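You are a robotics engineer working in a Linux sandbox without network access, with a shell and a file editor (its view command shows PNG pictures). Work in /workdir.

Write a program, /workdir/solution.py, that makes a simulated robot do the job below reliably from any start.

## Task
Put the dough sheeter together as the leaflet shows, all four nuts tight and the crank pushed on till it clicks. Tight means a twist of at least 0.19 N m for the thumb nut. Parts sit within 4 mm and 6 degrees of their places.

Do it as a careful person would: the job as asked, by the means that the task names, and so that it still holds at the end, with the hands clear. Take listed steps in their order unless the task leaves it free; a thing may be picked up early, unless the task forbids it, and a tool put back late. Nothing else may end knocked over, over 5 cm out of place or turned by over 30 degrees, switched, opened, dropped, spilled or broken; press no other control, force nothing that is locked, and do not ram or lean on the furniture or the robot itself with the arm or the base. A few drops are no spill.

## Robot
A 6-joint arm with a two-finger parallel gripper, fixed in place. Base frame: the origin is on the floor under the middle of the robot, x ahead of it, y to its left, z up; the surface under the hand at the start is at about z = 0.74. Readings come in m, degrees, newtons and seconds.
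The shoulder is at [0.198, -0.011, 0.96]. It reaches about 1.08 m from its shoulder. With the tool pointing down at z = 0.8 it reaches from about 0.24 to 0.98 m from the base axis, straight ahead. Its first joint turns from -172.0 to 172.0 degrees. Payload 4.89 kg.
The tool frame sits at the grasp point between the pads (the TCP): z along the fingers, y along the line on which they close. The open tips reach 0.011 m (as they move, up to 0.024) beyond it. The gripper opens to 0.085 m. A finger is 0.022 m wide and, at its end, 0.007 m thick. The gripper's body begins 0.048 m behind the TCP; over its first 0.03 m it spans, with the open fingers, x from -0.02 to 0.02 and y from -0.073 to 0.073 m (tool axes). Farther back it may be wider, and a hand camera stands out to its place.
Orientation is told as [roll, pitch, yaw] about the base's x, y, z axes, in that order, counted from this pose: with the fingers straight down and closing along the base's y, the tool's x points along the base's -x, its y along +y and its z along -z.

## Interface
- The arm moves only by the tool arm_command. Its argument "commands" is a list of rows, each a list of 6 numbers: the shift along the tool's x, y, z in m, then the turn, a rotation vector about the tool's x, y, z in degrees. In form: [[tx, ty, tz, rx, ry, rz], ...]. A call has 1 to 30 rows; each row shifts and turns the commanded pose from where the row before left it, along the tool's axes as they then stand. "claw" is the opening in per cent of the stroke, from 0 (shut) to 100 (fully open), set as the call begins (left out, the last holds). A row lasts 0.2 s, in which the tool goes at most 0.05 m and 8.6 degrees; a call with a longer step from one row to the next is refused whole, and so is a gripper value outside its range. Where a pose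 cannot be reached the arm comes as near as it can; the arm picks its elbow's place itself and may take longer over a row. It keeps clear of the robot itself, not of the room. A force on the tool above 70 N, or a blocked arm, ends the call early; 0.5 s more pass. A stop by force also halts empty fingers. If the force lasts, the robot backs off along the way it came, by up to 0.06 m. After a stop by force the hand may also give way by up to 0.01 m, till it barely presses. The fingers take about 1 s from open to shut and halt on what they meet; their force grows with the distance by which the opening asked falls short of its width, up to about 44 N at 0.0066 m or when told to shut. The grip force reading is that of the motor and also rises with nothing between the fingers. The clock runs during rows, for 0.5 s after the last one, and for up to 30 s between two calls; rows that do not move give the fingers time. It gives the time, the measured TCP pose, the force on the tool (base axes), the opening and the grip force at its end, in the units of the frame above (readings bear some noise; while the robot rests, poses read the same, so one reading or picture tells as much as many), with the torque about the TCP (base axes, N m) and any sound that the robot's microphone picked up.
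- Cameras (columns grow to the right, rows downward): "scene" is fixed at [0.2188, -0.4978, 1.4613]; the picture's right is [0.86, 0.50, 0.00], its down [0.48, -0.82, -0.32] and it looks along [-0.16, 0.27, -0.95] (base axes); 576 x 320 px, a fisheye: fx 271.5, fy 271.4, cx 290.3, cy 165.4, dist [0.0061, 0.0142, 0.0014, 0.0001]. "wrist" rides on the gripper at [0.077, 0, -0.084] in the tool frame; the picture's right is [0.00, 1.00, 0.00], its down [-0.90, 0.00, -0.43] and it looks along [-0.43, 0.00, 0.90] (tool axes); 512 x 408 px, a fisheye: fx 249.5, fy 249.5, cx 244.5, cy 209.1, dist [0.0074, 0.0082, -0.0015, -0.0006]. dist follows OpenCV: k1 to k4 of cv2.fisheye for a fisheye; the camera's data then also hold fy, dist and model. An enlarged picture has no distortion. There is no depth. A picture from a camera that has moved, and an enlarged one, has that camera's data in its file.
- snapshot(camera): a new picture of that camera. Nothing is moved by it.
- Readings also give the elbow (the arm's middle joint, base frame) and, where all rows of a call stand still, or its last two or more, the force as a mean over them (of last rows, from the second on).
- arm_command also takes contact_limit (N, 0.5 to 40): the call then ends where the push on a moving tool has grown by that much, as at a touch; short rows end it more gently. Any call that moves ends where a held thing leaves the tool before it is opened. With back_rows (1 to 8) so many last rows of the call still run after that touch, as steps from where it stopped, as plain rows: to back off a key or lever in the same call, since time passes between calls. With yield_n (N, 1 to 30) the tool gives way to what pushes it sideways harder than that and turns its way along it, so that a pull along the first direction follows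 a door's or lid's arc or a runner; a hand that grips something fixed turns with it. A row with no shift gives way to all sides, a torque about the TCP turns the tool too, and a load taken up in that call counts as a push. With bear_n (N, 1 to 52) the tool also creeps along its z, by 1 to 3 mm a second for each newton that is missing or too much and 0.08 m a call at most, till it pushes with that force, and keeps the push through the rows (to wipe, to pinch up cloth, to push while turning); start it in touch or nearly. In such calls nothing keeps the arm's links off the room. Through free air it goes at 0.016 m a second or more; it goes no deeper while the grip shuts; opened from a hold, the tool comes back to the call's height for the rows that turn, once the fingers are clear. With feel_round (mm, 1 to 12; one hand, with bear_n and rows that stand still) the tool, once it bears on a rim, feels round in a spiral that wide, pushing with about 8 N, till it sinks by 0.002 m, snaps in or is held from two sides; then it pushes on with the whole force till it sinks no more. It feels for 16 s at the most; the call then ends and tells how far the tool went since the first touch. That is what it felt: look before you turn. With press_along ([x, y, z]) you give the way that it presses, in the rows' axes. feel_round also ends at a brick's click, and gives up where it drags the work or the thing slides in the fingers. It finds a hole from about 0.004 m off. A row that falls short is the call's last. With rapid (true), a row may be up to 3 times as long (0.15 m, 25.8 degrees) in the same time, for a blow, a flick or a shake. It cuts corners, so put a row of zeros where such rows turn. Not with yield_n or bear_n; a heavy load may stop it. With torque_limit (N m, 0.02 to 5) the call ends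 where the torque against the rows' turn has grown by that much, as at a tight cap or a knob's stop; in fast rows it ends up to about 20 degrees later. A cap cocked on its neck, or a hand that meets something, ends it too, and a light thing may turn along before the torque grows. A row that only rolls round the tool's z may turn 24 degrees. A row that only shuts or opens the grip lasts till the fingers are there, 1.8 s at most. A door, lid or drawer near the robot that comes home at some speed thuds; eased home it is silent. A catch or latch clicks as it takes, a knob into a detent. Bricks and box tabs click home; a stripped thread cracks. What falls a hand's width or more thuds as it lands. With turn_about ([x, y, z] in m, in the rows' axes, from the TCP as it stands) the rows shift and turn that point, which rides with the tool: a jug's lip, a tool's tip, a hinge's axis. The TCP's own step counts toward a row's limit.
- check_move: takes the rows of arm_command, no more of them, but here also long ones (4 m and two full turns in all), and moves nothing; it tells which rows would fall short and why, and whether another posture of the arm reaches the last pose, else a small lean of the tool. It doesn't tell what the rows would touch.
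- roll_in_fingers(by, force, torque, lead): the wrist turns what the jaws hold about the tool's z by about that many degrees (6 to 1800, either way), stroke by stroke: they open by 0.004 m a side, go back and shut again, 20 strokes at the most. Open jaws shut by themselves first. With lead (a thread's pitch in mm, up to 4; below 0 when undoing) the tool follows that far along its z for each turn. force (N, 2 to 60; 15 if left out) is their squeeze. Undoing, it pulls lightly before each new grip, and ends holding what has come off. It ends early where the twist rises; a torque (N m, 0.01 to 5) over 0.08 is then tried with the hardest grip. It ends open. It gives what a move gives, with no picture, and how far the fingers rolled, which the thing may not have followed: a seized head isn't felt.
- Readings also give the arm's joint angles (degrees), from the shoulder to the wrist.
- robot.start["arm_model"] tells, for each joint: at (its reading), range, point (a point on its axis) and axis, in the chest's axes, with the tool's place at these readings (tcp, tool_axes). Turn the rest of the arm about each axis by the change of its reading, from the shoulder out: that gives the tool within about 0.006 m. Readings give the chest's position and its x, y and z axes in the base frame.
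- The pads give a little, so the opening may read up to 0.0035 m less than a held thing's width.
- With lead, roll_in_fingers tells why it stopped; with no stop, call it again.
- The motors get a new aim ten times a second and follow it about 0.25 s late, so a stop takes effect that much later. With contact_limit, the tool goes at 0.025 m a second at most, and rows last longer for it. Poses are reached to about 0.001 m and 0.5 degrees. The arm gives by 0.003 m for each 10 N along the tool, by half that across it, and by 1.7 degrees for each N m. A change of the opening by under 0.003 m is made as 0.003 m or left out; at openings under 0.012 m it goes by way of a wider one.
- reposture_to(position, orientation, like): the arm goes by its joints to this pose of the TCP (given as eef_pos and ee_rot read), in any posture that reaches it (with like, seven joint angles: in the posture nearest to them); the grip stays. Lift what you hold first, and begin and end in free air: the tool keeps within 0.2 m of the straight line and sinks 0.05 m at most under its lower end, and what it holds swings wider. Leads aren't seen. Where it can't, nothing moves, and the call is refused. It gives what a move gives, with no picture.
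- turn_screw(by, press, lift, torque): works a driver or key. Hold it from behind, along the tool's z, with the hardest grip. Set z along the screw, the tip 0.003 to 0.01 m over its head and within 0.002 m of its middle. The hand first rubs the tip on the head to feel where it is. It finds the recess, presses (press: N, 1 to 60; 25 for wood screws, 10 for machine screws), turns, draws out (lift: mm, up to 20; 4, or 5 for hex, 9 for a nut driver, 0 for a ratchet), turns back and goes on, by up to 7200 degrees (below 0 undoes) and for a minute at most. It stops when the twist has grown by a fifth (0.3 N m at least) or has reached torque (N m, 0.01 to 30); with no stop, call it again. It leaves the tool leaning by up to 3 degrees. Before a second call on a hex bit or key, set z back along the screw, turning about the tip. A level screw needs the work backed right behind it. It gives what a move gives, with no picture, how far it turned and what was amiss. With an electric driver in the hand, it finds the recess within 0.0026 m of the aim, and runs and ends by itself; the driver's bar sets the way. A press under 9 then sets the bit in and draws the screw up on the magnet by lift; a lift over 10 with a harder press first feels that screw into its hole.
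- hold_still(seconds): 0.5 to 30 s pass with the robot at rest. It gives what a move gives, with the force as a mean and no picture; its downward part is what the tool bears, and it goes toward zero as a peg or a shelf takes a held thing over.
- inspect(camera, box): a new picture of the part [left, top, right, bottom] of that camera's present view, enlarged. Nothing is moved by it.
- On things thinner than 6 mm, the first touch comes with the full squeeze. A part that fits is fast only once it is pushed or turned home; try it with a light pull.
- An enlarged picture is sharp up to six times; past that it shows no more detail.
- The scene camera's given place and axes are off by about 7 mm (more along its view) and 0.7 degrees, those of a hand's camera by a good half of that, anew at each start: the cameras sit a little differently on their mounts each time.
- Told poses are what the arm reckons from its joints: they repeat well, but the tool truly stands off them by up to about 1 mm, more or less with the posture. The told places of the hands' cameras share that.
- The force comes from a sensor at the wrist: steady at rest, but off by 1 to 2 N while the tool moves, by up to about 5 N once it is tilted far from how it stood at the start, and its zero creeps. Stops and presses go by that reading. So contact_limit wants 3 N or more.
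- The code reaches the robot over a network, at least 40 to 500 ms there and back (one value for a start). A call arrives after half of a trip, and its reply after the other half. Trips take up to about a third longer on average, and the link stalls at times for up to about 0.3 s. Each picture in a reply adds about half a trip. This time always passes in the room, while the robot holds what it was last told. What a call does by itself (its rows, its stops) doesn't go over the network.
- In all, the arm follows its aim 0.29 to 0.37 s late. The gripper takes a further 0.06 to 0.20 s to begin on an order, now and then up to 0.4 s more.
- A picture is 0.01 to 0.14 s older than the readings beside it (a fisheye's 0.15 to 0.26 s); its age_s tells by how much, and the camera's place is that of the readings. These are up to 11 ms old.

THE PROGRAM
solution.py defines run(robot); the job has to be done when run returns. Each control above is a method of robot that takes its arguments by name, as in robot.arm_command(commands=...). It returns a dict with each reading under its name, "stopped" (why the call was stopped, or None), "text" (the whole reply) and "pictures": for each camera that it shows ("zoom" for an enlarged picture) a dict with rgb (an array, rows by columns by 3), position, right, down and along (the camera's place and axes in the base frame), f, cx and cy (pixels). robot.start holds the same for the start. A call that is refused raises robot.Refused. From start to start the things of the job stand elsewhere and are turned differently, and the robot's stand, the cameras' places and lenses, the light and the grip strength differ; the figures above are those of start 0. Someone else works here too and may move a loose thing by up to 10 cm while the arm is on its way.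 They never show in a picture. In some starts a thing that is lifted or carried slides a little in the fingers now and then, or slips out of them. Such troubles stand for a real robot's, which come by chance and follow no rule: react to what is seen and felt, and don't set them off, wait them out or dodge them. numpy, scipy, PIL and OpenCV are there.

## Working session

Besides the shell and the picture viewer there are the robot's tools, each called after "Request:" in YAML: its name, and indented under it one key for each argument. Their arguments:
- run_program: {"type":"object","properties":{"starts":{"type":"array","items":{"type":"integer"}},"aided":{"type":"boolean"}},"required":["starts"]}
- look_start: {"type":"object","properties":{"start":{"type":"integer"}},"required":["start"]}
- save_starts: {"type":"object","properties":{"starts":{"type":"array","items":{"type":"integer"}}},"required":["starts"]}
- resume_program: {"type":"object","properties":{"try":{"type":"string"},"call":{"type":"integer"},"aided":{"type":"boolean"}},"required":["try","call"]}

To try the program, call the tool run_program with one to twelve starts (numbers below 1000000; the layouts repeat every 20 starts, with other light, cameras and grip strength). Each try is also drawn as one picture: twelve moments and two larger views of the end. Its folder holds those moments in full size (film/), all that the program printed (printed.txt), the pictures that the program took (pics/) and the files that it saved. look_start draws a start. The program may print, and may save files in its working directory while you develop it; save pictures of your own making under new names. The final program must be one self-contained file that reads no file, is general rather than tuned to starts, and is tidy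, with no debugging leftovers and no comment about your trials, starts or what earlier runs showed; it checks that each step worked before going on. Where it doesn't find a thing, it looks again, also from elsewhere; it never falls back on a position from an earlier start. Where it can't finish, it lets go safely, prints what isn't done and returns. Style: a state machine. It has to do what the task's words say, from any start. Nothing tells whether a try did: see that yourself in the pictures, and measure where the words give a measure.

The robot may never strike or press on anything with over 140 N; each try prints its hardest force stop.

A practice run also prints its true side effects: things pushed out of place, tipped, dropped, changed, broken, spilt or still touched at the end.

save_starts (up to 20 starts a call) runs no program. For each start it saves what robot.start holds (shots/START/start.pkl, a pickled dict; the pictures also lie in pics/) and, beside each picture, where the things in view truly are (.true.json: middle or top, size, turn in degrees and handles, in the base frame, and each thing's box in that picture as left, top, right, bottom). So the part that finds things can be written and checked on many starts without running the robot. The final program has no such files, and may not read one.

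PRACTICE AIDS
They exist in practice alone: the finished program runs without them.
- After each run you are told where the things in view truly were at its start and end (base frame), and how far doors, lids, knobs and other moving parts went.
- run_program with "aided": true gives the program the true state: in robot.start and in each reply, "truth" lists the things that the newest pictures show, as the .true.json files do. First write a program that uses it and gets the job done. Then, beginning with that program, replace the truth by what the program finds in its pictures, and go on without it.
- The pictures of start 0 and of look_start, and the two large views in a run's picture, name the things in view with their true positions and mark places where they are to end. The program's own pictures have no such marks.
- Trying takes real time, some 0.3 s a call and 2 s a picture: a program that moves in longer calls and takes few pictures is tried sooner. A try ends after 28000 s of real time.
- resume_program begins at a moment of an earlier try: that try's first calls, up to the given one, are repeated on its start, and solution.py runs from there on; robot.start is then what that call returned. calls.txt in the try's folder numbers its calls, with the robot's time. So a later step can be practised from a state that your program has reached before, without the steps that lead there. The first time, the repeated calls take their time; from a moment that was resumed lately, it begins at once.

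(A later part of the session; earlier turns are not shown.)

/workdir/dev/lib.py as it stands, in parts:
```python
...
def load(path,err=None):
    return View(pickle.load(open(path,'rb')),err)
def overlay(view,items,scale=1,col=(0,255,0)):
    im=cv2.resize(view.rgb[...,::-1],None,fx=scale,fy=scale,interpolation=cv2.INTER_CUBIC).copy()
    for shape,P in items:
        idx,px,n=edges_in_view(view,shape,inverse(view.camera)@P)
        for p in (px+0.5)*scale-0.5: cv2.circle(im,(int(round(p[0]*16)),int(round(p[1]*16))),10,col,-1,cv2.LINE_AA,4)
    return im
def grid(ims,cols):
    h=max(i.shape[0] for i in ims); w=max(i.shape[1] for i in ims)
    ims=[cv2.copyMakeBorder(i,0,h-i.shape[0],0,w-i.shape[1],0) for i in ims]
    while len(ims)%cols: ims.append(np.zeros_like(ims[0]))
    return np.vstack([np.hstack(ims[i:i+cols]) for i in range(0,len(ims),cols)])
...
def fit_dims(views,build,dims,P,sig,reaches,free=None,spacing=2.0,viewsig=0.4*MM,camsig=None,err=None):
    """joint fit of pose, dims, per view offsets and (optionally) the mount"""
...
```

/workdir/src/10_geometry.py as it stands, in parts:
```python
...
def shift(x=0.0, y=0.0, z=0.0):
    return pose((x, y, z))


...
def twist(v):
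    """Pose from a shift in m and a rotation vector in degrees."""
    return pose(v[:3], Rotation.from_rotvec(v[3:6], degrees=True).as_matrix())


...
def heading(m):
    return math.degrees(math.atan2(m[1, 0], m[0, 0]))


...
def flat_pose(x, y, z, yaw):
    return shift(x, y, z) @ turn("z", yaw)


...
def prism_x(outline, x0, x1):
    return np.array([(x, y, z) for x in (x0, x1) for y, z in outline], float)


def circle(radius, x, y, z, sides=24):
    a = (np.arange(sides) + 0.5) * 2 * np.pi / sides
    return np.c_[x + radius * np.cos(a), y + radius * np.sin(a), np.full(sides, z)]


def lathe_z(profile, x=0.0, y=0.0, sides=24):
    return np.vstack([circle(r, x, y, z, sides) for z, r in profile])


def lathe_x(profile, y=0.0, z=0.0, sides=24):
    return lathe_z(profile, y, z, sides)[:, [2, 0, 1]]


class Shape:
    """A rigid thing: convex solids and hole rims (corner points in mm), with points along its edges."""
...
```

View /workdir/pics/m.png

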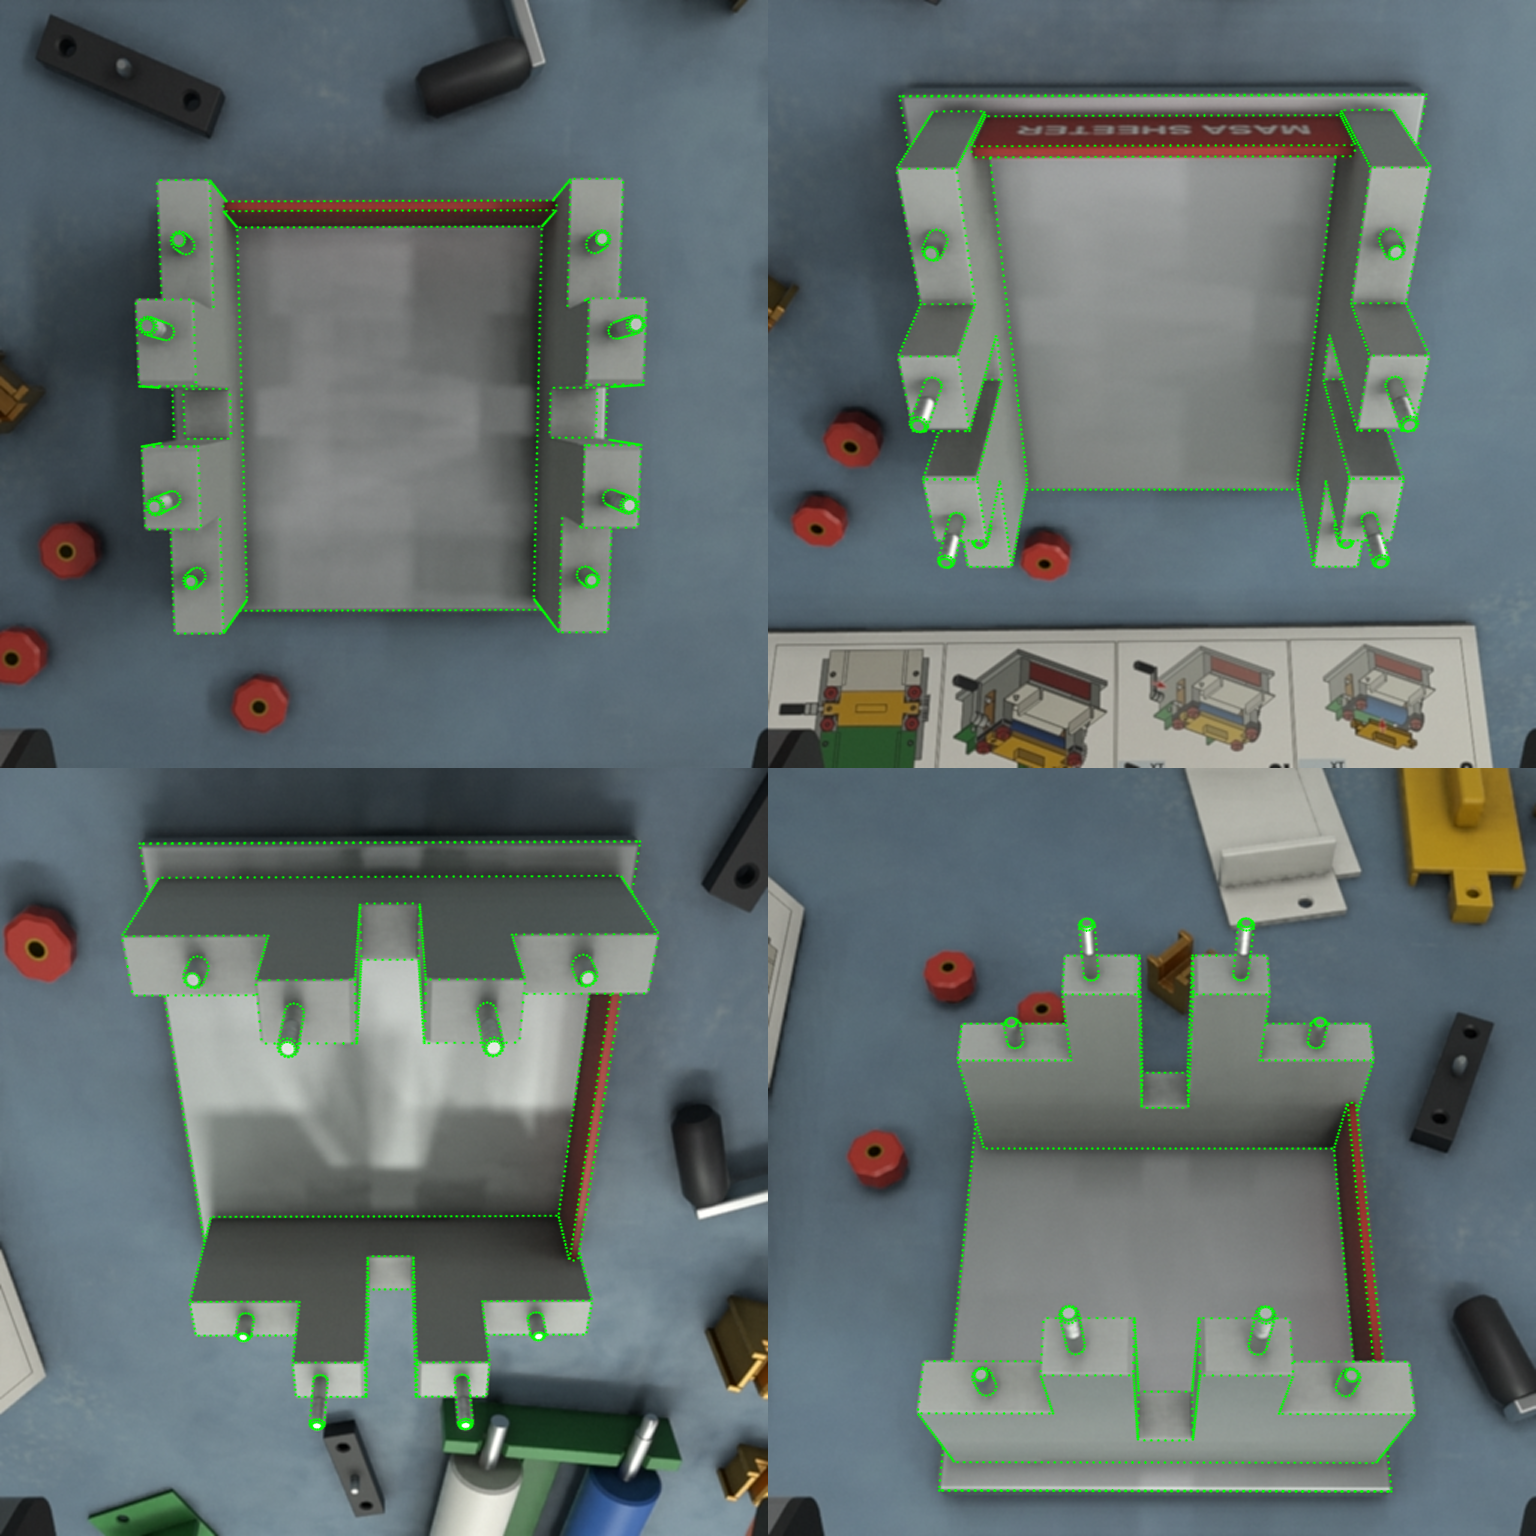

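```bash
cd /workdir && cat > dev/m_frame.py <<'EOF'
exec(open('/workdir/dev/lib.py').read())
def frame(bx=100,by=94,bz=10,wi=68,wo=88,wy=88,wz=75,sl=10.6,sz=42,ty=40,tz=114,ch=2.5,sy=29,st=140,py=64,pt=87,ry0=86,ry1=82,rz=46,sr=3,pr=3.3,cx=78):
    S=[box(-bx,bx,-by,by,0,bz),box(-wi,wi,-ry0,-ry1,bz,rz)]
    for s in (-1,1):
        S.append(box(s*wi,s*wo,-wy,wy,bz,sz))
        for t in (-1,1):
            S.append(box(s*wi,s*wo,t*ty,t*wy,sz,wz))
            S.append(prism_x([(t*sl,sz),(t*ty,sz),(t*ty,tz),(t*(sl+ch),tz),(t*sl,tz-ch)],s*wi,s*wo))
            S.append(lathe_z([(tz,sr),(st-1,sr),(st,sr-0.8)],s*cx,t*sy,16))
            S.append(lathe_z([(wz,pr),(pt-2,pr),(pt,pr-1.2)],s*cx,t*py,16))
    return S,[]
import inspect
def defaults(f): return {k:float(v.default) for k,v in inspect.signature(f).parameters.items()}
def pr(d): return ' '.join(f'{k}={v:.2f}' for k,v in d.items())
if __name__=='__main__':
    V=[load(f) for f in sorted(glob.glob('/workdir/runs/005_start19/fr*.pkl'))]
    V+=[load(f) for f in sorted(glob.glob('/workdir/runs/006_start19/tow*.pkl'))]
    P=flat_pose(0.434,-0.428,0.74,-133)
    t=time.time()
    d=defaults(frame)
    P,d,err,off,q=fit_dims(V,frame,d,P,[.003,.003,0,0,0,1],np.array([6,5,4,3,2])*MM,camsig=[.004]*3+[.4]*3,spacing=2,free=[])
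    P,d,err,off,q=fit_dims(V,frame,d,P,[.003,.003,0,0,0,1],np.array([3,2,1.5,1.5,1,.8])*MM,camsig=[.004]*3+[.4]*3,spacing=2,err=err,free=[k for k in d if k not in ('cx',)])
    print(time.time()-t,q,pr(d),'\n',err,'\n',off*1000,P[:3,3],heading(P))
    sh=Shape(*frame(**d),spacing=3)
    cv2.imwrite('/workdir/pics/m.png',grid([overlay(V[i],[(sh,P)],1.5) for i in (1,6,13,16)],2))
EOF
python3 dev/m_frame.py
```

```text
2.466104507446289 0.7662359394200324 bx=99.79 by=92.99 bz=16.92 wi=68.07 wo=87.83 wy=87.75 wz=81.64 sl=10.46 sz=48.98 ty=39.84 tz=120.31 ch=1.84 sy=29.02 st=145.48 py=63.98 pt=93.75 ry0=85.96 ry1=82.10 rz=52.57 sr=2.93 pr=3.41 cx=78.00 
 [-0.0014 -0.0008  0.0009  0.0167 -0.1832 -0.0091] 
 [[-0.5608  0.2323  0.3428]
 [ 1.2921 -0.6482  0.5599]
 [-1.4825  0.7229  0.5519]
 [ 1.4401  0.6122  0.2818]
 [ 0.808   1.4342  0.1924]
 [-0.24   -0.1764  0.5913]
 [-1.2828 -1.9071  1.5642]
 [ 0.1168 -1.4476  1.0665]
 [-0.9915 -0.9691  1.1554]
 [ 0.0865  0.7045  0.5149]
 [ 1.0975  2.2278  0.8741]
 [-0.474   0.3161  0.3477]
 [ 1.0994 -0.5986  0.7591]
 [ 1.3961  1.6035  0.5578]
 [-0.2236 -0.4547  0.5183]
 [-0.979   0.0287  0.3512]
 [-1.1023 -1.6863  1.442 ]] [ 0.434  -0.4281  0.74  ] -132.9699670818496
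```

View /workdir/pics/m.png

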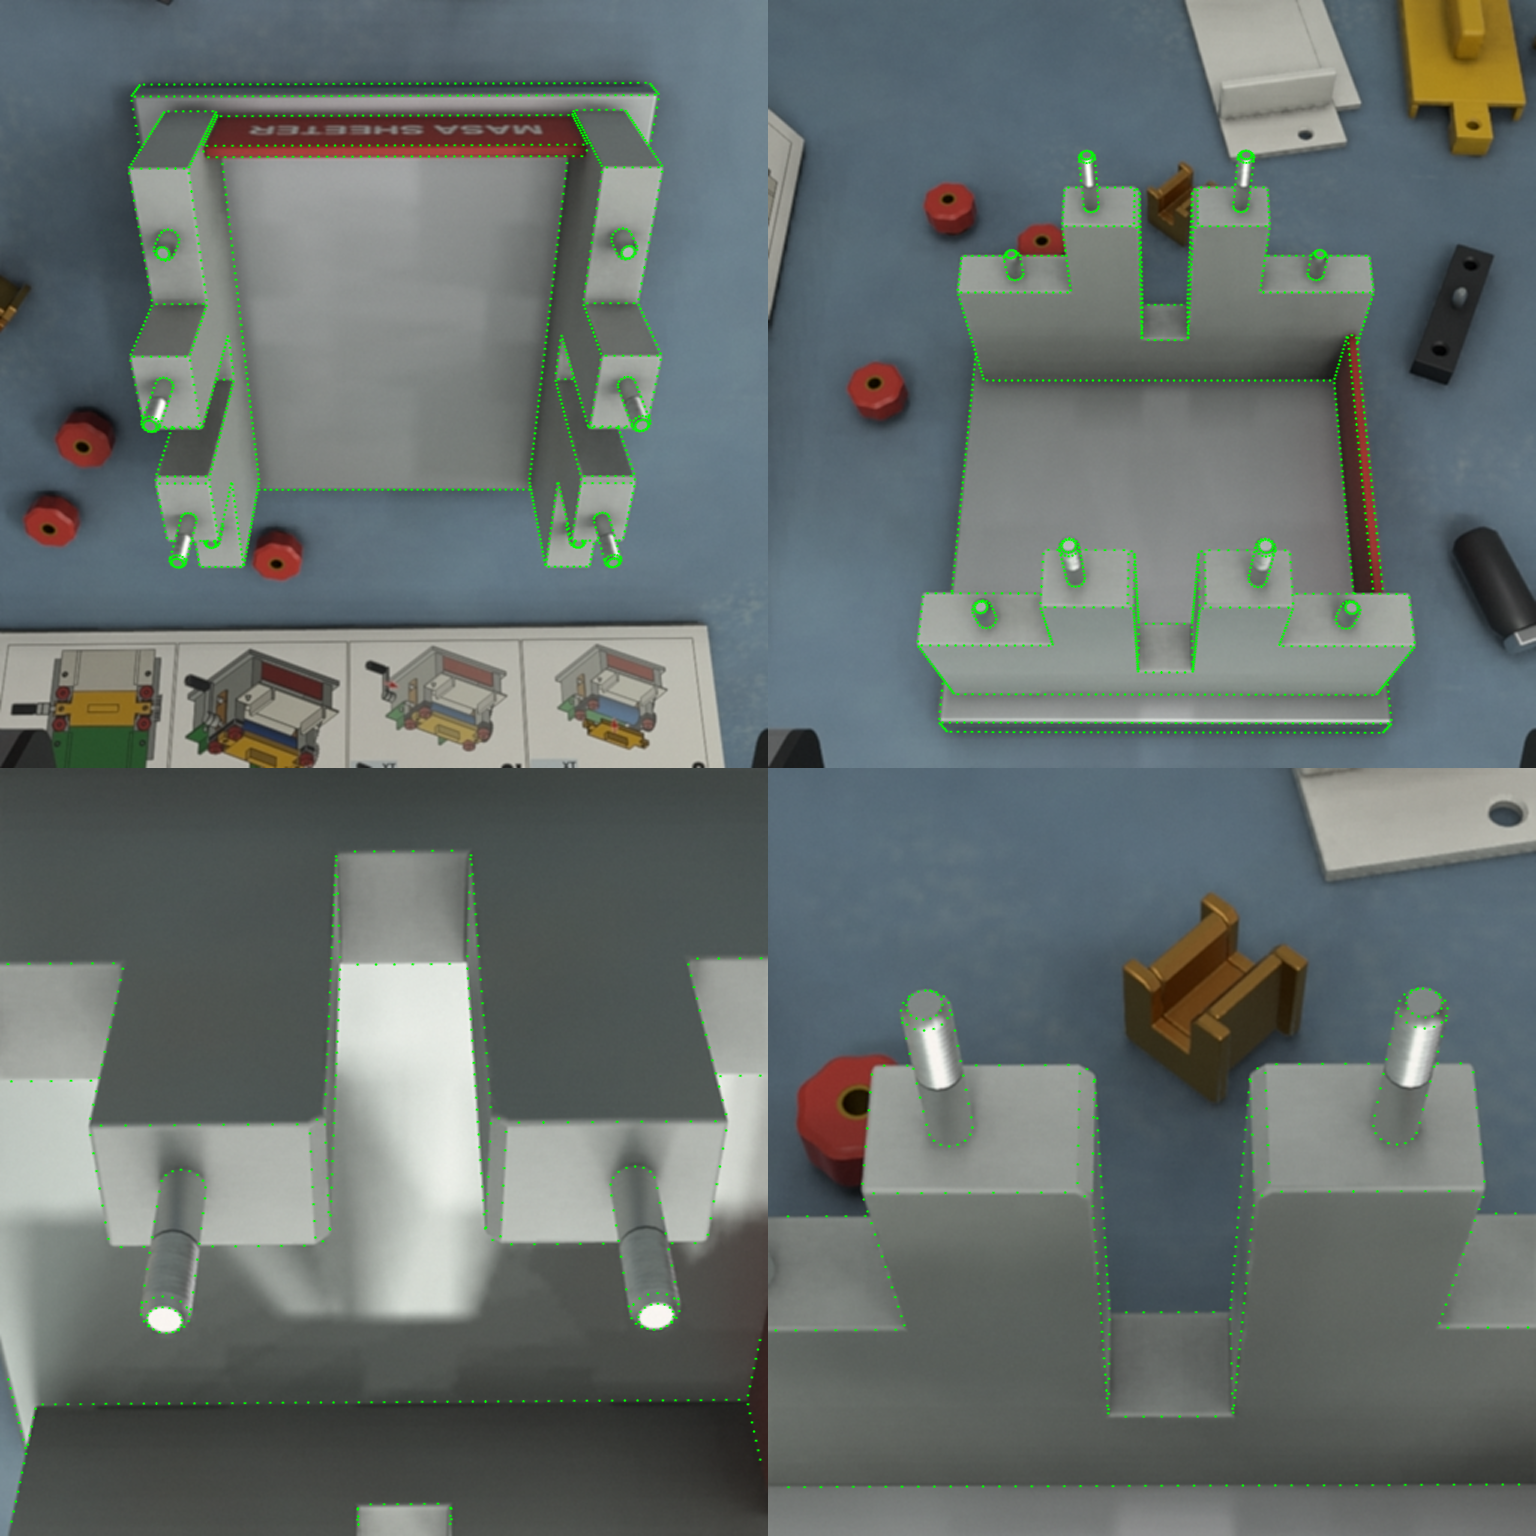

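```bash
cd /workdir && python3 - <<'EOF'
exec(open('/workdir/dev/m_frame.py').read().split("if __name__")[0])
V=[load(f) for f in sorted(glob.glob('/workdir/runs/005_start19/fr*.pkl'))]
V+=[load(f) for f in sorted(glob.glob('/workdir/runs/006_start19/tow*.pkl'))]
P=flat_pose(0.434,-0.428,0.74,-133)
d=defaults(frame); d.update(bz=13,wz=78,sz=45.5,tz=117,st=142,pt=90,rz=49,ch=2)
err=np.zeros(6)
for it in range(3):
    P,d,err,off,q=fit_dims(V,frame,d,P,[.003,.003,0,0,0,1],np.array([4,3,2,1.5,1.5,1,.8])*MM,camsig=[.01]*3+[.4]*3,spacing=2,err=err,free=[k for k in d if k not in ('cx',)] if it else [],viewsig=0.3*MM)
    print(q,pr(d),'\n',err,P[:3,3],heading(P))
print(off*1000)
EOF
```

```text
0.7098580645754006 bx=100.00 by=94.00 bz=13.00 wi=68.00 wo=88.00 wy=88.00 wz=78.00 sl=10.60 sz=45.50 ty=40.00 tz=117.00 ch=2.00 sy=29.00 st=142.00 py=64.00 pt=90.00 ry0=86.00 ry1=82.00 rz=49.00 sr=3.00 pr=3.30 cx=78.00 
 [-0.0015 -0.0017  0.0032 -0.0171 -0.1956  0.0116] [ 0.434  -0.4282  0.74  ] -132.99069080373613
0.7603868179157888 bx=99.68 by=93.00 bz=10.91 wi=68.13 wo=87.92 wy=87.82 wz=75.76 sl=10.50 sz=43.04 ty=39.86 tz=114.29 ch=-0.05 sy=29.05 st=139.76 py=64.03 pt=87.98 ry0=86.05 ry1=82.19 rz=46.74 sr=2.92 pr=3.41 cx=78.00 
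 [-0.0016 -0.0019  0.0058  0.0546 -0.181  -0.0147] [ 0.434  -0.4284  0.74  ] -132.96524927284312
0.7605040812677034 bx=99.68 by=93.00 bz=10.87 wi=68.13 wo=87.92 wy=87.82 wz=75.71 sl=10.50 sz=43.00 ty=39.86 tz=114.24 ch=-0.05 sy=29.05 st=139.72 py=64.03 pt=87.93 ry0=86.05 ry1=82.19 rz=46.69 sr=2.92 pr=3.41 cx=78.00 
 [-0.0016 -0.0019  0.0058  0.0545 -0.181  -0.0145] [ 0.434  -0.4284  0.74  ] -132.96532665080036
[[ 0.066  -0.3768 -0.3019]
 [-0.1931  0.7474 -0.3727]
 [ 0.4178 -1.0653 -0.6957]
 [-0.8674  0.4399 -0.6314]
 [-0.8919 -0.4036 -0.8254]
 [ 0.0784  0.1792 -0.0431]
 [ 0.9104  0.4654 -0.3331]
 [ 0.3205  0.4934  0.2337]
 [ 0.6219  0.1854 -0.0403]
 [-0.2453 -0.2233 -0.1254]
 [-1.1101 -0.7388 -0.994 ]
 [ 0.1472 -0.1846  0.0731]
 [-0.2449  0.7077 -0.2562]
 [-0.5481 -0.5091 -0.9069]
 [ 0.0753 -0.1584  0.0732]
 [ 0.4368 -0.1171 -0.2735]
 [ 1.0266  0.5586 -0.3825]]
```

```bash
cd /workdir && sed -i 's/def frame(bx=100/def frame(b0=3,bx=100/; s/box(-bx,bx,-by,by,0,bz)/box(-bx,bx,-by,by,b0,bz)/' dev/m_frame.py && cat > dev/m_parts.py <<'EOF'
exec(open('/workdir/dev/m_frame.py').read().split("if __name__")[0])
V=[load(f) for f in sorted(glob.glob('/workdir/runs/005_start19/fr*.pkl'))]
V+=[load(f) for f in sorted(glob.glob('/workdir/runs/006_start19/tow*.pkl'))]
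P=flat_pose(0.434,-0.428,0.74,-133)
d=defaults(frame); d.update(bz=13,wz=78,sz=45.2,tz=116.5,st=142,pt=90.2,rz=49,ch=2)
err=np.array([-0.0015, -0.0014, 0.0036, 0.04, -0.18, -0.01])
P,d,err,off,q=fit_dims(V,frame,d,P,[.003,.003,0,0,0,1],np.array([2,1.5,1.5,1,.8,.6,.6])*MM,camsig=[.01]*3+[.4]*3,spacing=2,err=err,free=[k for k in d if k not in ('cx','ch')],viewsig=0.3*MM)
print(q,pr(d),'\n',err,P[:3,3],heading(P)); print((off*1000).T.round(2))
def block(h=24,fo=14,fi=10.8,fy=14,cy=9.8,gy=5.6,gd=13,ch=2):
    S=[box(-fo,fo,-cy,cy,0,h-gd)]
    for t in (-1,1):
        S.append(prism_x([(t*gy,h-gd),(t*cy,h-gd),(t*cy,h),(t*(gy+ch),h),(t*gy,h-ch)],-fo,fo))
        for s in (-1,1): S.append(box(s*fi,s*fo,t*cy,t*fy,0,h))
    return S,[]
def bar(x=10,y=40,h=10,pr=3,ph=23,hy=29,hr=4.6):
    return [box(-x,x,-y,y,0,h),lathe_z([(h,pr),(ph-2,pr),(ph,pr-1)],0,0,16)],[circle(hr,0,t*hy,h,16) for t in (-1,1)]
def nut(r=12.5,z0=4,h=18,c=1.2,rr=4,rh=3):
    return [lathe_z([(z0,r),(h-c,r),(h,r-c)]),lathe_z([(0,8),(z0,8)])],[circle(rr,0,0,h,16),circle(rh,0,0,h,16)]
def table(x=88,y0=-46,y1=22,y2=38,tx=60,t=4,r0=56,r1=62,h=26,hx=78,hr=4.5,ry0=-46,ry1=22):
    S=[box(-x,x,y0,y1,0,t),box(-tx,tx,y1,y2,0,t)]+[box(s*r0,s*r1,ry0,ry1,t,h) for s in (-1,1)]
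    return S,[circle(hr,s*hx,0,t,16) for s in (-1,1)]
def guard(x=60,y=32,z1=16,z0=12,ex=88,ey=10,ei=68,hx=27,hy=7,h=32,cx=78,hr=4.5,ez=16):
    S=[box(-x,x,-y,y,z0,z1),box(-hx,hx,-hy,hy,z1,h)]
    for s in (-1,1): S+=[box(-x,x,s*(y-3),s*y,0,z0),box(s*x,s*ei,-ey,ey,z0,z1),box(s*ei,s*ex,-ey,ey,4,ez)]
    return S,[circle(hr,s*cx,0,ez,16) for s in (-1,1)]
def roller(r=20,x=60,c=1.5,sr=5,g0=-108,g1=-96,gr=22.5,e=98,tip=112,tr=4):
    S=[lathe_x([(-x,r-c),(-x+c,r),(x-c,r),(x,r-c)],sides=32),lathe_x([(g1,sr),(e,sr)],sides=16),lathe_x([(g0,gr),(g1,gr)])]
    if tip>e+5: S.append(lathe_x([(e,tr),(tip-1.5,tr),(tip,tr-1.2)],sides=16))
    return S,[]
def crank(hr=10,hl=22,a0=15,a1=20.5,aw=7,al=72,gy=65,gr=10,g1=65,c=4):
    return [lathe_x([(0,hr-1),(1,hr),(hl-1,hr),(hl,hr-1)]),box(a0,a1,0,al,-aw,aw),lathe_x([(a1,gr-3),(a1+c,gr),(g1-c,gr),(g1,gr-3)],gy,0)],[]
R5='/workdir/runs/005_start19/';R6='/workdir/runs/006_start19/'
jobs=[('short',R5+'short0*',block,{},flat_pose(.303,-.554,.74,4),['h']),
('tall',R5+'tall0*',block,dict(h=47,gd=13),flat_pose(.051,-.491,.74,50),['h']),
('bar',R5+'bar0[0-3]',bar,{},flat_pose(.248,-.411,.74,114),[]),
('nut',R5+'nut0*',nut,{},flat_pose(.145,-.399,.74,0),[]),
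('wt',R5+'wt0*',table,{},flat_pose(.171,-.619,.74,57)@shift(0,.004,0),[]),
('gt',R5+'gt0*',table,{},flat_pose(.804,-.242,.74,-108)@shift(0,.004,0),[]),
('guard',R5+'guard0*',guard,{},flat_pose(.088,-.541,.74,-135),[]),
('blue',R5+'rol0*',roller,{},flat_pose(.542,-.117,.771,-140)@shift(-.002),[]),
('white',R5+'rol0*',roller,dict(tip=0),flat_pose(.601,-.178,.771,-140)@shift(.005),['tip','tr']),
('crank',R6+'crank0*',crank,{},flat_pose(.3155,-.228,.75,-115),[])]
ims=[]
for nm,pat,fn,ov,P,fix in jobs:
    V=[load(f,twist(err)) for f in sorted(glob.glob(pat+'.pkl'))]
    d=defaults(fn); d.update(ov); sp=1.0 if nm in('short','tall','nut') else 2
    sig=[.003,.003,0.002 if nm in('blue','white','crank') else 0,0,0,0 if nm=='nut' else 3]
    P,d,_,off,q=fit_dims(V,fn,d,P,sig,np.array([6,5,4,3,2])*MM*sp/2,err=err,free=[],spacing=sp,viewsig=0.2*MM)
    P,d,_,off,q=fit_dims(V,fn,d,P,sig,np.array([4,4,3,3,2,1.5,1.5,1])*MM*sp/2,err=err,free=[k for k in d if k not in fix],spacing=sp,viewsig=0.2*MM)
    print(nm,round(q,2),pr(d),P[:3,3],round(heading(P),1),np.abs(off).max().round(4))
    sh=Shape(*fn(**d),spacing=sp)
    ims+=[overlay(V[i],[(sh,P)],1,(0,255,0) if nm!='gt' else (255,0,255)) for i in (0,2)]
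cv2.imwrite('/workdir/pics/m.png',grid(ims[:12],4)); cv2.imwrite('/workdir/pics/m2.png',grid(ims[12:],4))
EOF
python3 dev/m_parts.py
```

```text
0.7827912796851683 b0=12.17 bx=99.77 by=93.12 bz=12.74 wi=68.12 wo=87.89 wy=87.82 wz=77.67 sl=10.45 sz=45.00 ty=39.87 tz=116.39 ch=2.00 sy=29.05 st=141.61 py=64.02 pt=89.84 ry0=86.04 ry1=82.20 rz=48.57 sr=2.92 pr=3.41 cx=78.00 
 [-0.0016 -0.0017  0.0041  0.0169 -0.1832 -0.0149] [ 0.434  -0.4283  0.74  ] -132.9607625632724
[[-0.14  0.25 -0.26 -0.01 -0.29 -0.05  0.22  0.2   0.15 -0.13 -0.46 -0.05  0.21  0.08 -0.04 -0.01  0.33]
 [-0.17  0.33 -0.43  0.52  0.26  0.06 -0.27 -0.14 -0.16  0.06  0.13 -0.07  0.19  0.17 -0.24 -0.08 -0.17]
 [-0.03 -0.1  -0.42 -0.49 -0.53  0.2   0.41  0.39  0.46  0.13 -0.21  0.07 -0.12 -0.17  0.18 -0.05  0.2 ]]
short 0.78 h=24.00 fo=13.71 fi=10.57 fy=13.69 cy=9.75 gy=5.34 gd=12.40 ch=1.78 [ 0.3031 -0.5542  0.74  ] 4.0 0.0002
tall 0.82 h=47.00 fo=13.78 fi=10.44 fy=13.59 cy=9.59 gy=5.30 gd=12.37 ch=1.84 [ 0.0511 -0.491   0.74  ] 50.1 0.0002
bar 0.95 x=9.97 y=39.91 h=11.21 pr=2.99 ph=22.70 hy=29.00 hr=3.50 [ 0.2482 -0.4117  0.74  ] 114.3 0.0003
nut 0.53 r=13.14 z0=6.65 h=18.08 c=1.81 rr=4.39 rh=3.29 [ 0.1452 -0.3995  0.74  ] -0.0 0.0003
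wt 0.86 x=89.14 y0=-46.46 y1=22.23 y2=38.40 tx=60.66 t=0.57 r0=53.88 r1=59.26 h=22.77 hx=78.60 hr=3.94 ry0=-46.21 ry1=19.95 [ 0.1678 -0.6168  0.74  ] 57.3 0.0014
gt 0.84 x=88.31 y0=-45.99 y1=22.15 y2=38.16 tx=60.18 t=2.47 r0=53.48 r1=58.80 h=24.30 hx=78.15 hr=3.97 ry0=-45.47 ry1=22.60 [ 0.8075 -0.2429  0.74  ] -108.1 0.0009
guard 0.62 x=60.15 y=32.03 z1=11.32 z0=11.23 ex=88.20 ey=10.04 ei=68.09 hx=27.02 hy=6.53 h=28.84 cx=78.00 hr=3.25 ez=11.70 [ 0.0887 -0.5412  0.74  ] -135.0 0.0005
blue 0.75 r=21.97 x=62.61 c=0.13 sr=4.98 g0=-105.82 g1=-95.00 gr=24.59 e=99.67 tip=113.20 tr=3.89 [ 0.5452 -0.115   0.7708] -140.4 0.0007
white 0.76 r=22.22 x=62.64 c=0.16 sr=4.94 g0=-105.76 g1=-95.03 gr=24.59 e=99.10 tip=0.00 tr=4.00 [ 0.5987 -0.1798  0.7709] -140.4 0.0008
crank 0.67 hr=11.07 hl=14.19 a0=17.24 a1=17.26 aw=6.32 al=72.40 gy=65.09 gr=10.89 g1=71.94 c=3.88 [ 0.3126 -0.2322  0.7506] -114.1 0.0004
```

View /workdir/pics/m.png

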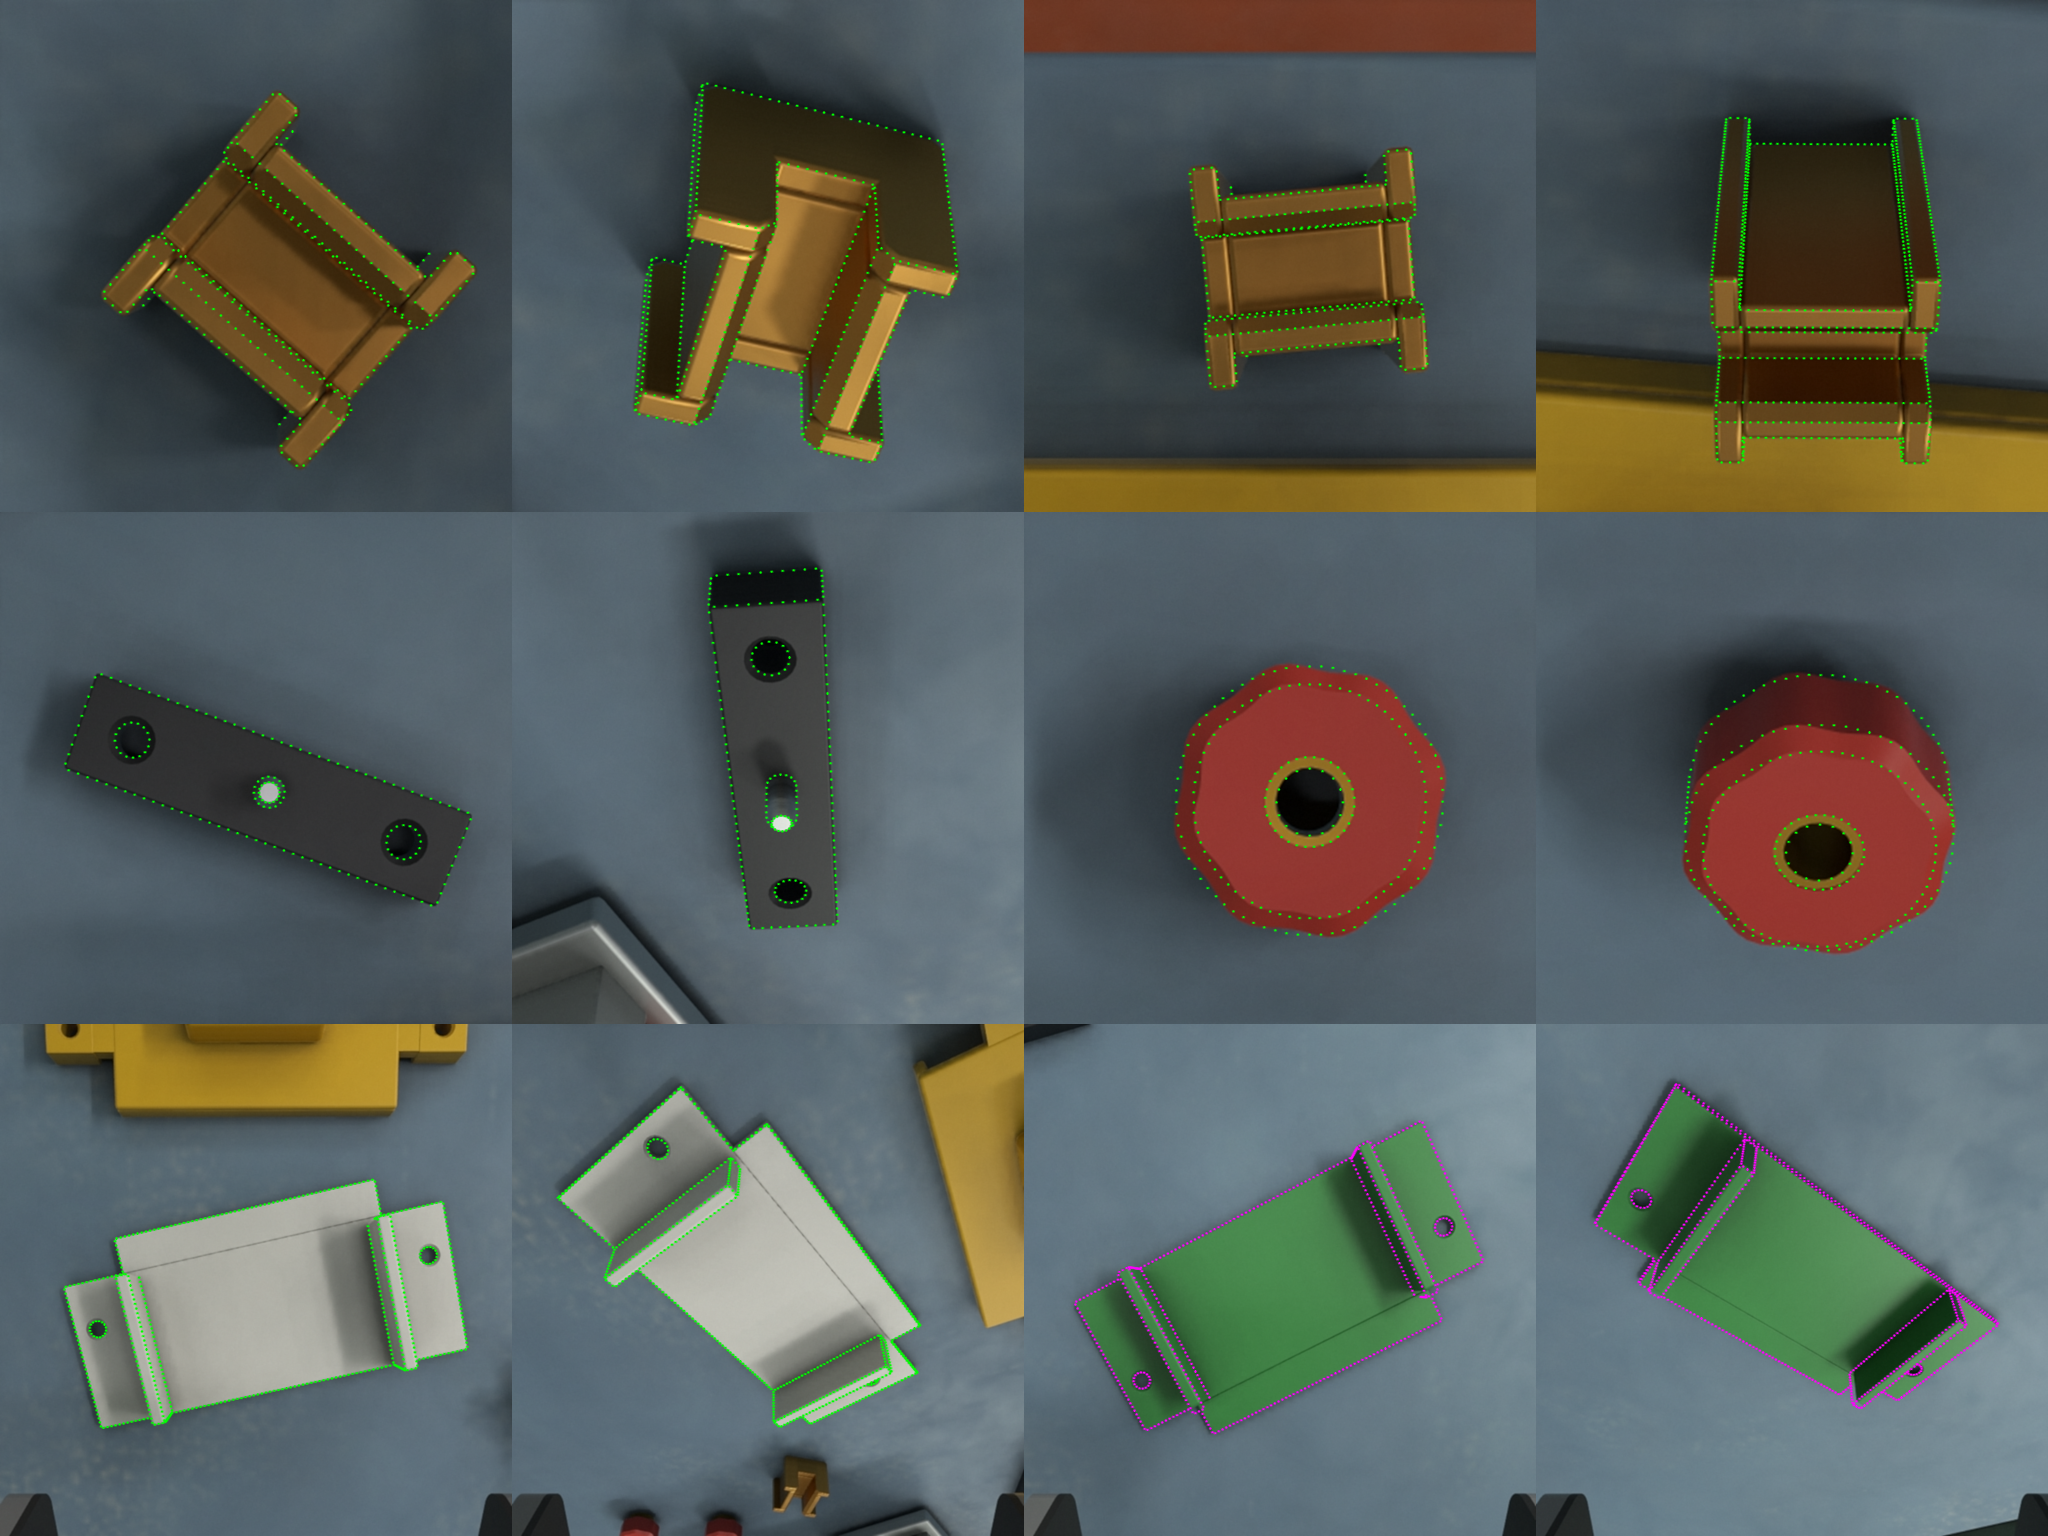

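View /workdir/pics/m2.png

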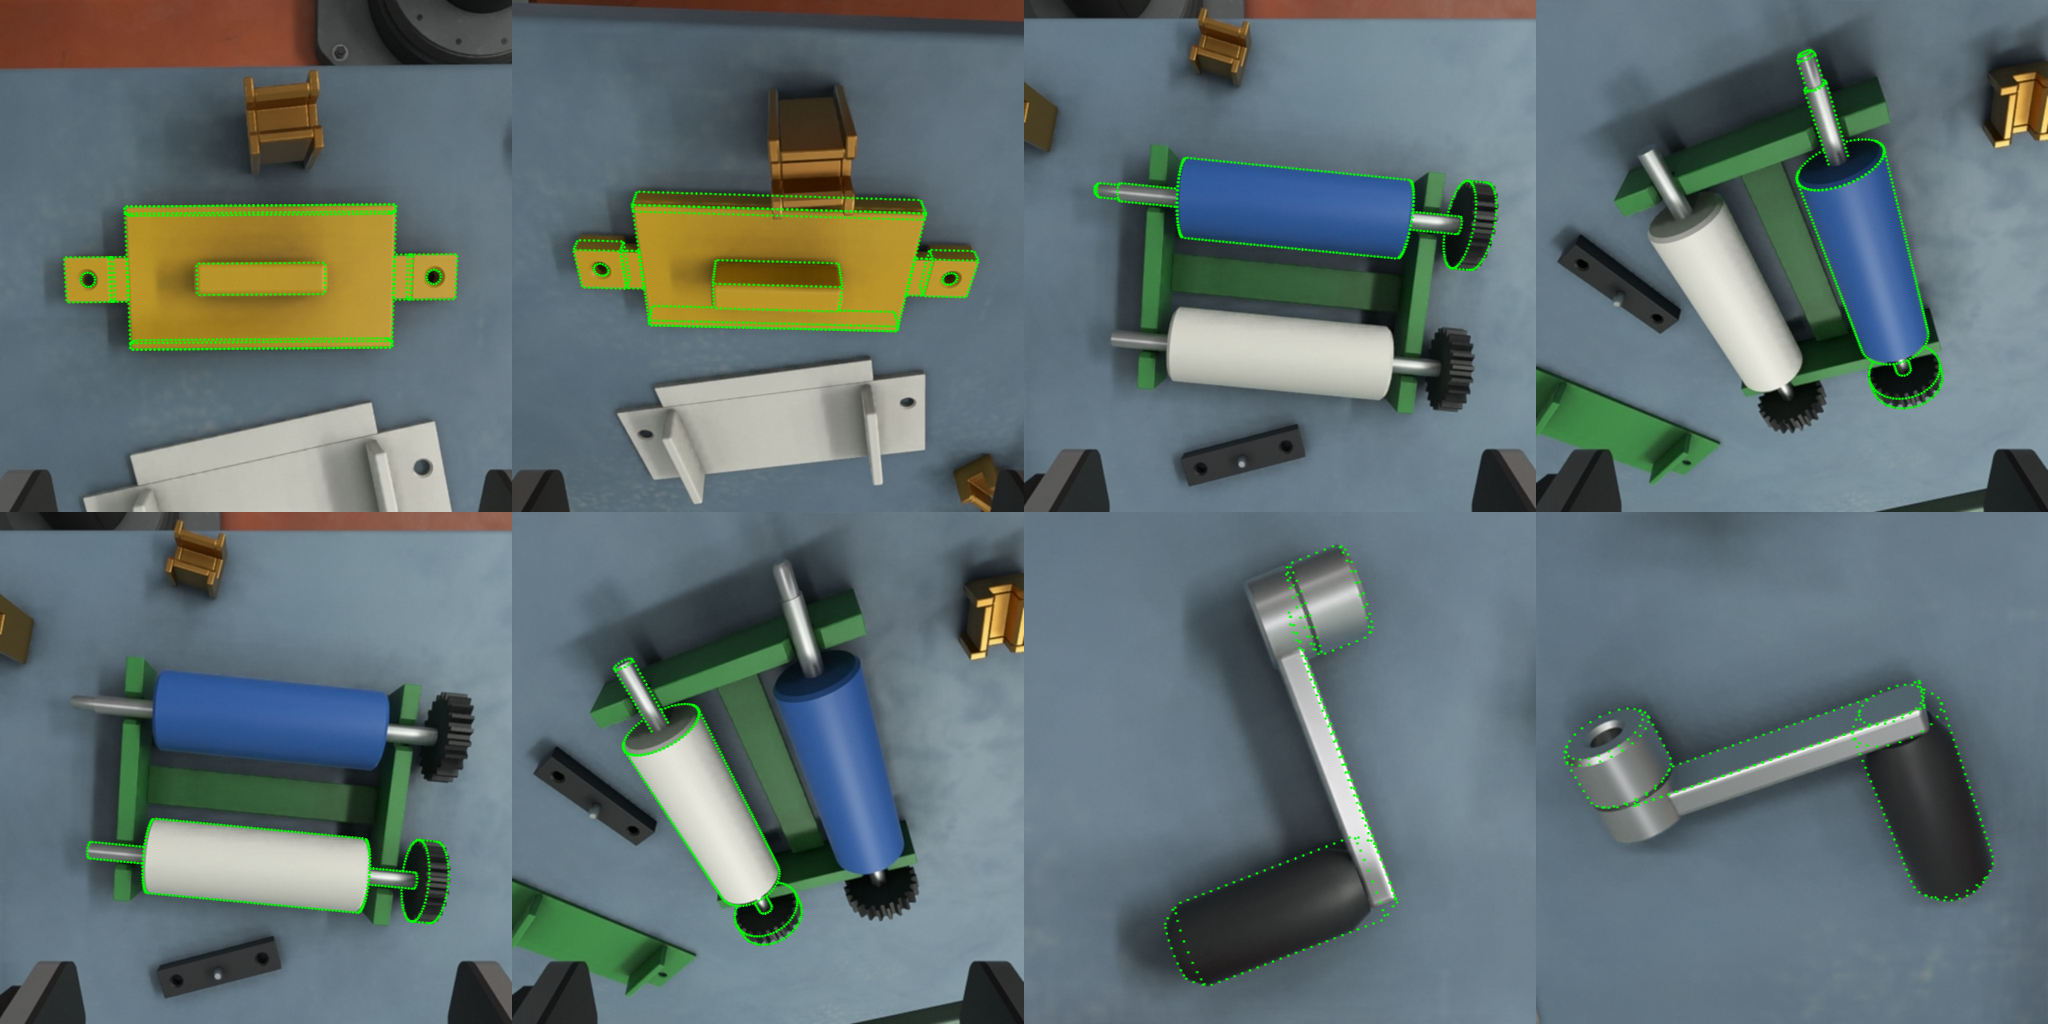

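```bash
cd /workdir && python3 - <<'EOF'
src=open('/workdir/dev/m_parts.py').read()
exec(src.split("V=[load")[0]); exec("def block"+src.split("def block")[1].split("ims=[]")[0])
err=np.array([-0.0016,-0.0017,0.0039,0.02,-0.183,-0.015])
def guard(x=60,y=32,z1=15,z0=11,ex=88,ey=10,ei=68,hx=27,hy=7,h=32,cx=78,hr=4.5,e0=3):
    S=[box(-x,x,-y,y,z0,z1),box(-hx,hx,-hy,hy,z1,h),box(-ei,ei,-ey,ey,z0,z1)]
    for s in (-1,1): S+=[box(-x,x,s*(y-3),s*y,0,z0),box(s*ei,s*ex,-ey,ey,e0,z1)]
    return S,[circle(hr,s*cx,0,z1,16) for s in (-1,1)]
def crank(hr=11,hg=14,hl=24,a0=17,a1=23,aw=6.5,al=72.4,gy=65,gr=11,g1=72,c=4,c2=3):
    return [lathe_x([(0,hr-1),(1,hr),(hg-.6,hr),(hg,hr-.7)]),lathe_x([(hg,hr-.7),(hg+.6,hr),(hl-1,hr),(hl,hr-1)]),box(a0,a1,0,al,-aw,aw),lathe_x([(a1,gr-c2),(a1+c,gr),(g1-c,gr),(g1,gr-c2)],gy,0)],[]
jobs=[('wt',R5+'wt0*',table,dict(r0=53,r1=59,hr=4),flat_pose(0.1678,-0.6168,.74,57.3),['t','h']),
('gt',R5+'gt0[0-3]*',table,dict(r0=53,r1=59,hr=4),flat_pose(0.8075,-0.2429,.74,-108.1),['t']),
('guard',R5+'guard0*',guard,{},flat_pose(0.0887,-0.5412,.74,-135),['h']),
('blue',R5+'rol0*',roller,dict(r=22,x=63,g0=-106,g1=-95,gr=24.6,e=100,tip=114),flat_pose(0.5452,-0.115,0.7708,-140.4),['c']),
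('crank',R6+'crank0*',crank,{},flat_pose(0.3126,-0.2322,0.751,-114.1),[])]
ims=[]
for nm,pat,fn,ov,P,fix in jobs:
    V=[load(f,twist(err)) for f in sorted(glob.glob(pat+'.pkl'))]
    d=defaults(fn); d.update(ov); sp=1.5
    sig=[.003,.003,0.002 if nm in('blue','white','crank') else 0]+([2,2] if nm=='crank' else [0,0])+[3]
    P,d,_,off,q=fit_dims(V,fn,d,P,sig,np.array([3,2,1.5])*MM,err=err,free=[],spacing=sp,viewsig=0.2*MM)
    P,d,_,off,q=fit_dims(V,fn,d,P,sig,np.array([2,2,1.5,1.5,1,1])*MM,err=err,free=[k for k in d if k not in fix],spacing=sp,viewsig=0.2*MM)
    print(nm,round(q,2),pr(d),P[:3,3],round(heading(P),1),P[2,:3],np.abs(off).max().round(4))
    sh=Shape(*fn(**d),spacing=sp*1.5)
    ims+=[overlay(V[i],[(sh,P)],1.3,(0,255,0) if nm!='gt' else (255,0,255)) for i in ((1,3) if nm in('guard','crank') else (3,))]
cv2.imwrite('/workdir/pics/m.png',grid(ims[:1]+ims[2:],3))
allp={}
for s in range(20):
    seen={}
    for c in ['scene','wrist']:
        for t in json.load(open(f'shots/{s}/pics/000_{c}.true.json'))['things']: seen[(t['name'],tuple(t['centre']))]=t
    for (n,c),t in seen.items(): allp.setdefault(n,[]).append([(c[0]-c[1])*.7071,(c[0]+c[1])*.7071,np.hypot(*c[:2]),t['yaw']])
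for n,a in allp.items(): a=np.array(a); print(n,len(a),a.min(0),a.max(0))
print([a[3] for a in allp['blue roller']])
EOF
```

```text
wt 0.77 x=88.12 y0=-46.09 y1=22.00 y2=38.03 tx=60.03 t=4.00 r0=53.35 r1=58.65 h=26.00 hx=77.88 hr=3.91 ry0=-45.87 ry1=19.71 [ 0.1675 -0.6167  0.74  ] 57.3 [-0. -0.  1.] 0.0006
gt 0.83 x=87.91 y0=-45.41 y1=22.22 y2=38.19 tx=59.90 t=4.00 r0=53.31 r1=58.58 h=25.56 hx=77.84 hr=3.95 ry0=-45.13 ry1=19.76 [ 0.8071 -0.2428  0.74  ] -108.1 [ 0. -0.  1.] 0.0007
guard 0.85 x=59.96 y=31.97 z1=12.10 z0=11.64 ex=88.08 ey=10.00 ei=68.09 hx=27.09 hy=6.28 h=32.00 cx=77.95 hr=3.25 e0=0.30 [ 0.0884 -0.5413  0.74  ] -135.0 [-0. -0.  1.] 0.0007
blue 0.75 r=21.98 x=63.17 c=1.50 sr=4.99 g0=-106.35 g1=-95.16 gr=24.64 e=99.27 tip=113.46 tr=3.85 [ 0.5449 -0.1151  0.7707] -140.4 [-0. -0.  1.] 0.0006
crank 0.78 hr=11.07 hg=13.90 hl=24.98 a0=17.32 a1=23.20 aw=6.79 al=72.01 gy=65.14 gr=10.88 g1=72.06 c=3.83 c2=3.17 [ 0.3125 -0.2322  0.7504] -114.1 [ 0.0123 -0.0078  0.9999] 0.0004
sheeter frame 20 [   0.5784   -0.0707    0.5796 -148.    ] [  0.8379   0.164    0.8383 144.    ]
short bearing block 40 [   0.3486   -0.2906    0.4034 -172.    ] [  0.9079   0.2772   0.9132 161.    ]
tall bearing block 40 [   0.3762   -0.3691    0.419  -179.    ] [  0.8987   0.321    0.9101 155.    ]
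clamp bar 40 [   0.4115   -0.3486    0.4125 -180.    ] [  0.9143   0.3472   0.9726 178.    ]
white roller 20 [  0.4554   0.2432   0.5163 -55.    ] [  0.6696   0.478    0.8047 -15.    ]
blue roller 20 [  0.3712   0.2369   0.4404 -55.    ] [  0.5904   0.4525   0.7233 -15.    ]
green dough table 20 [   0.6251    0.2729    0.7061 -136.    ] [  0.8704   0.5204   0.9867 120.    ]
white dough table 20 [   0.5423   -0.4285    0.5955 -167.    ] [  0.8605  -0.1329   0.9074 149.    ]
finger guard 20 [   0.3613   -0.4695    0.4739 -172.    ] [  0.7502  -0.1916   0.7867 166.    ]
thumb nut 78 [   0.3847   -0.4419    0.4245 -163.    ] [  0.9341   0.3818   0.9551 180.    ]
sheeter crank 1 [  0.4801   0.0856   0.4877 -54.    ] [  0.4801   0.0856   0.4877 -54.    ]
roller rest 1 [   0.5141    0.4207    0.6643 -145.    ] [   0.5141    0.4207    0.6643 -145.    ]
[-49.0, -15.0, -40.0, -46.0, -45.0, -31.0, -43.0, -47.0, -45.0, -28.0, -44.0, -45.0, -35.0, -28.0, -46.0, -48.0, -55.0, -29.0, -44.0, -50.0]
```

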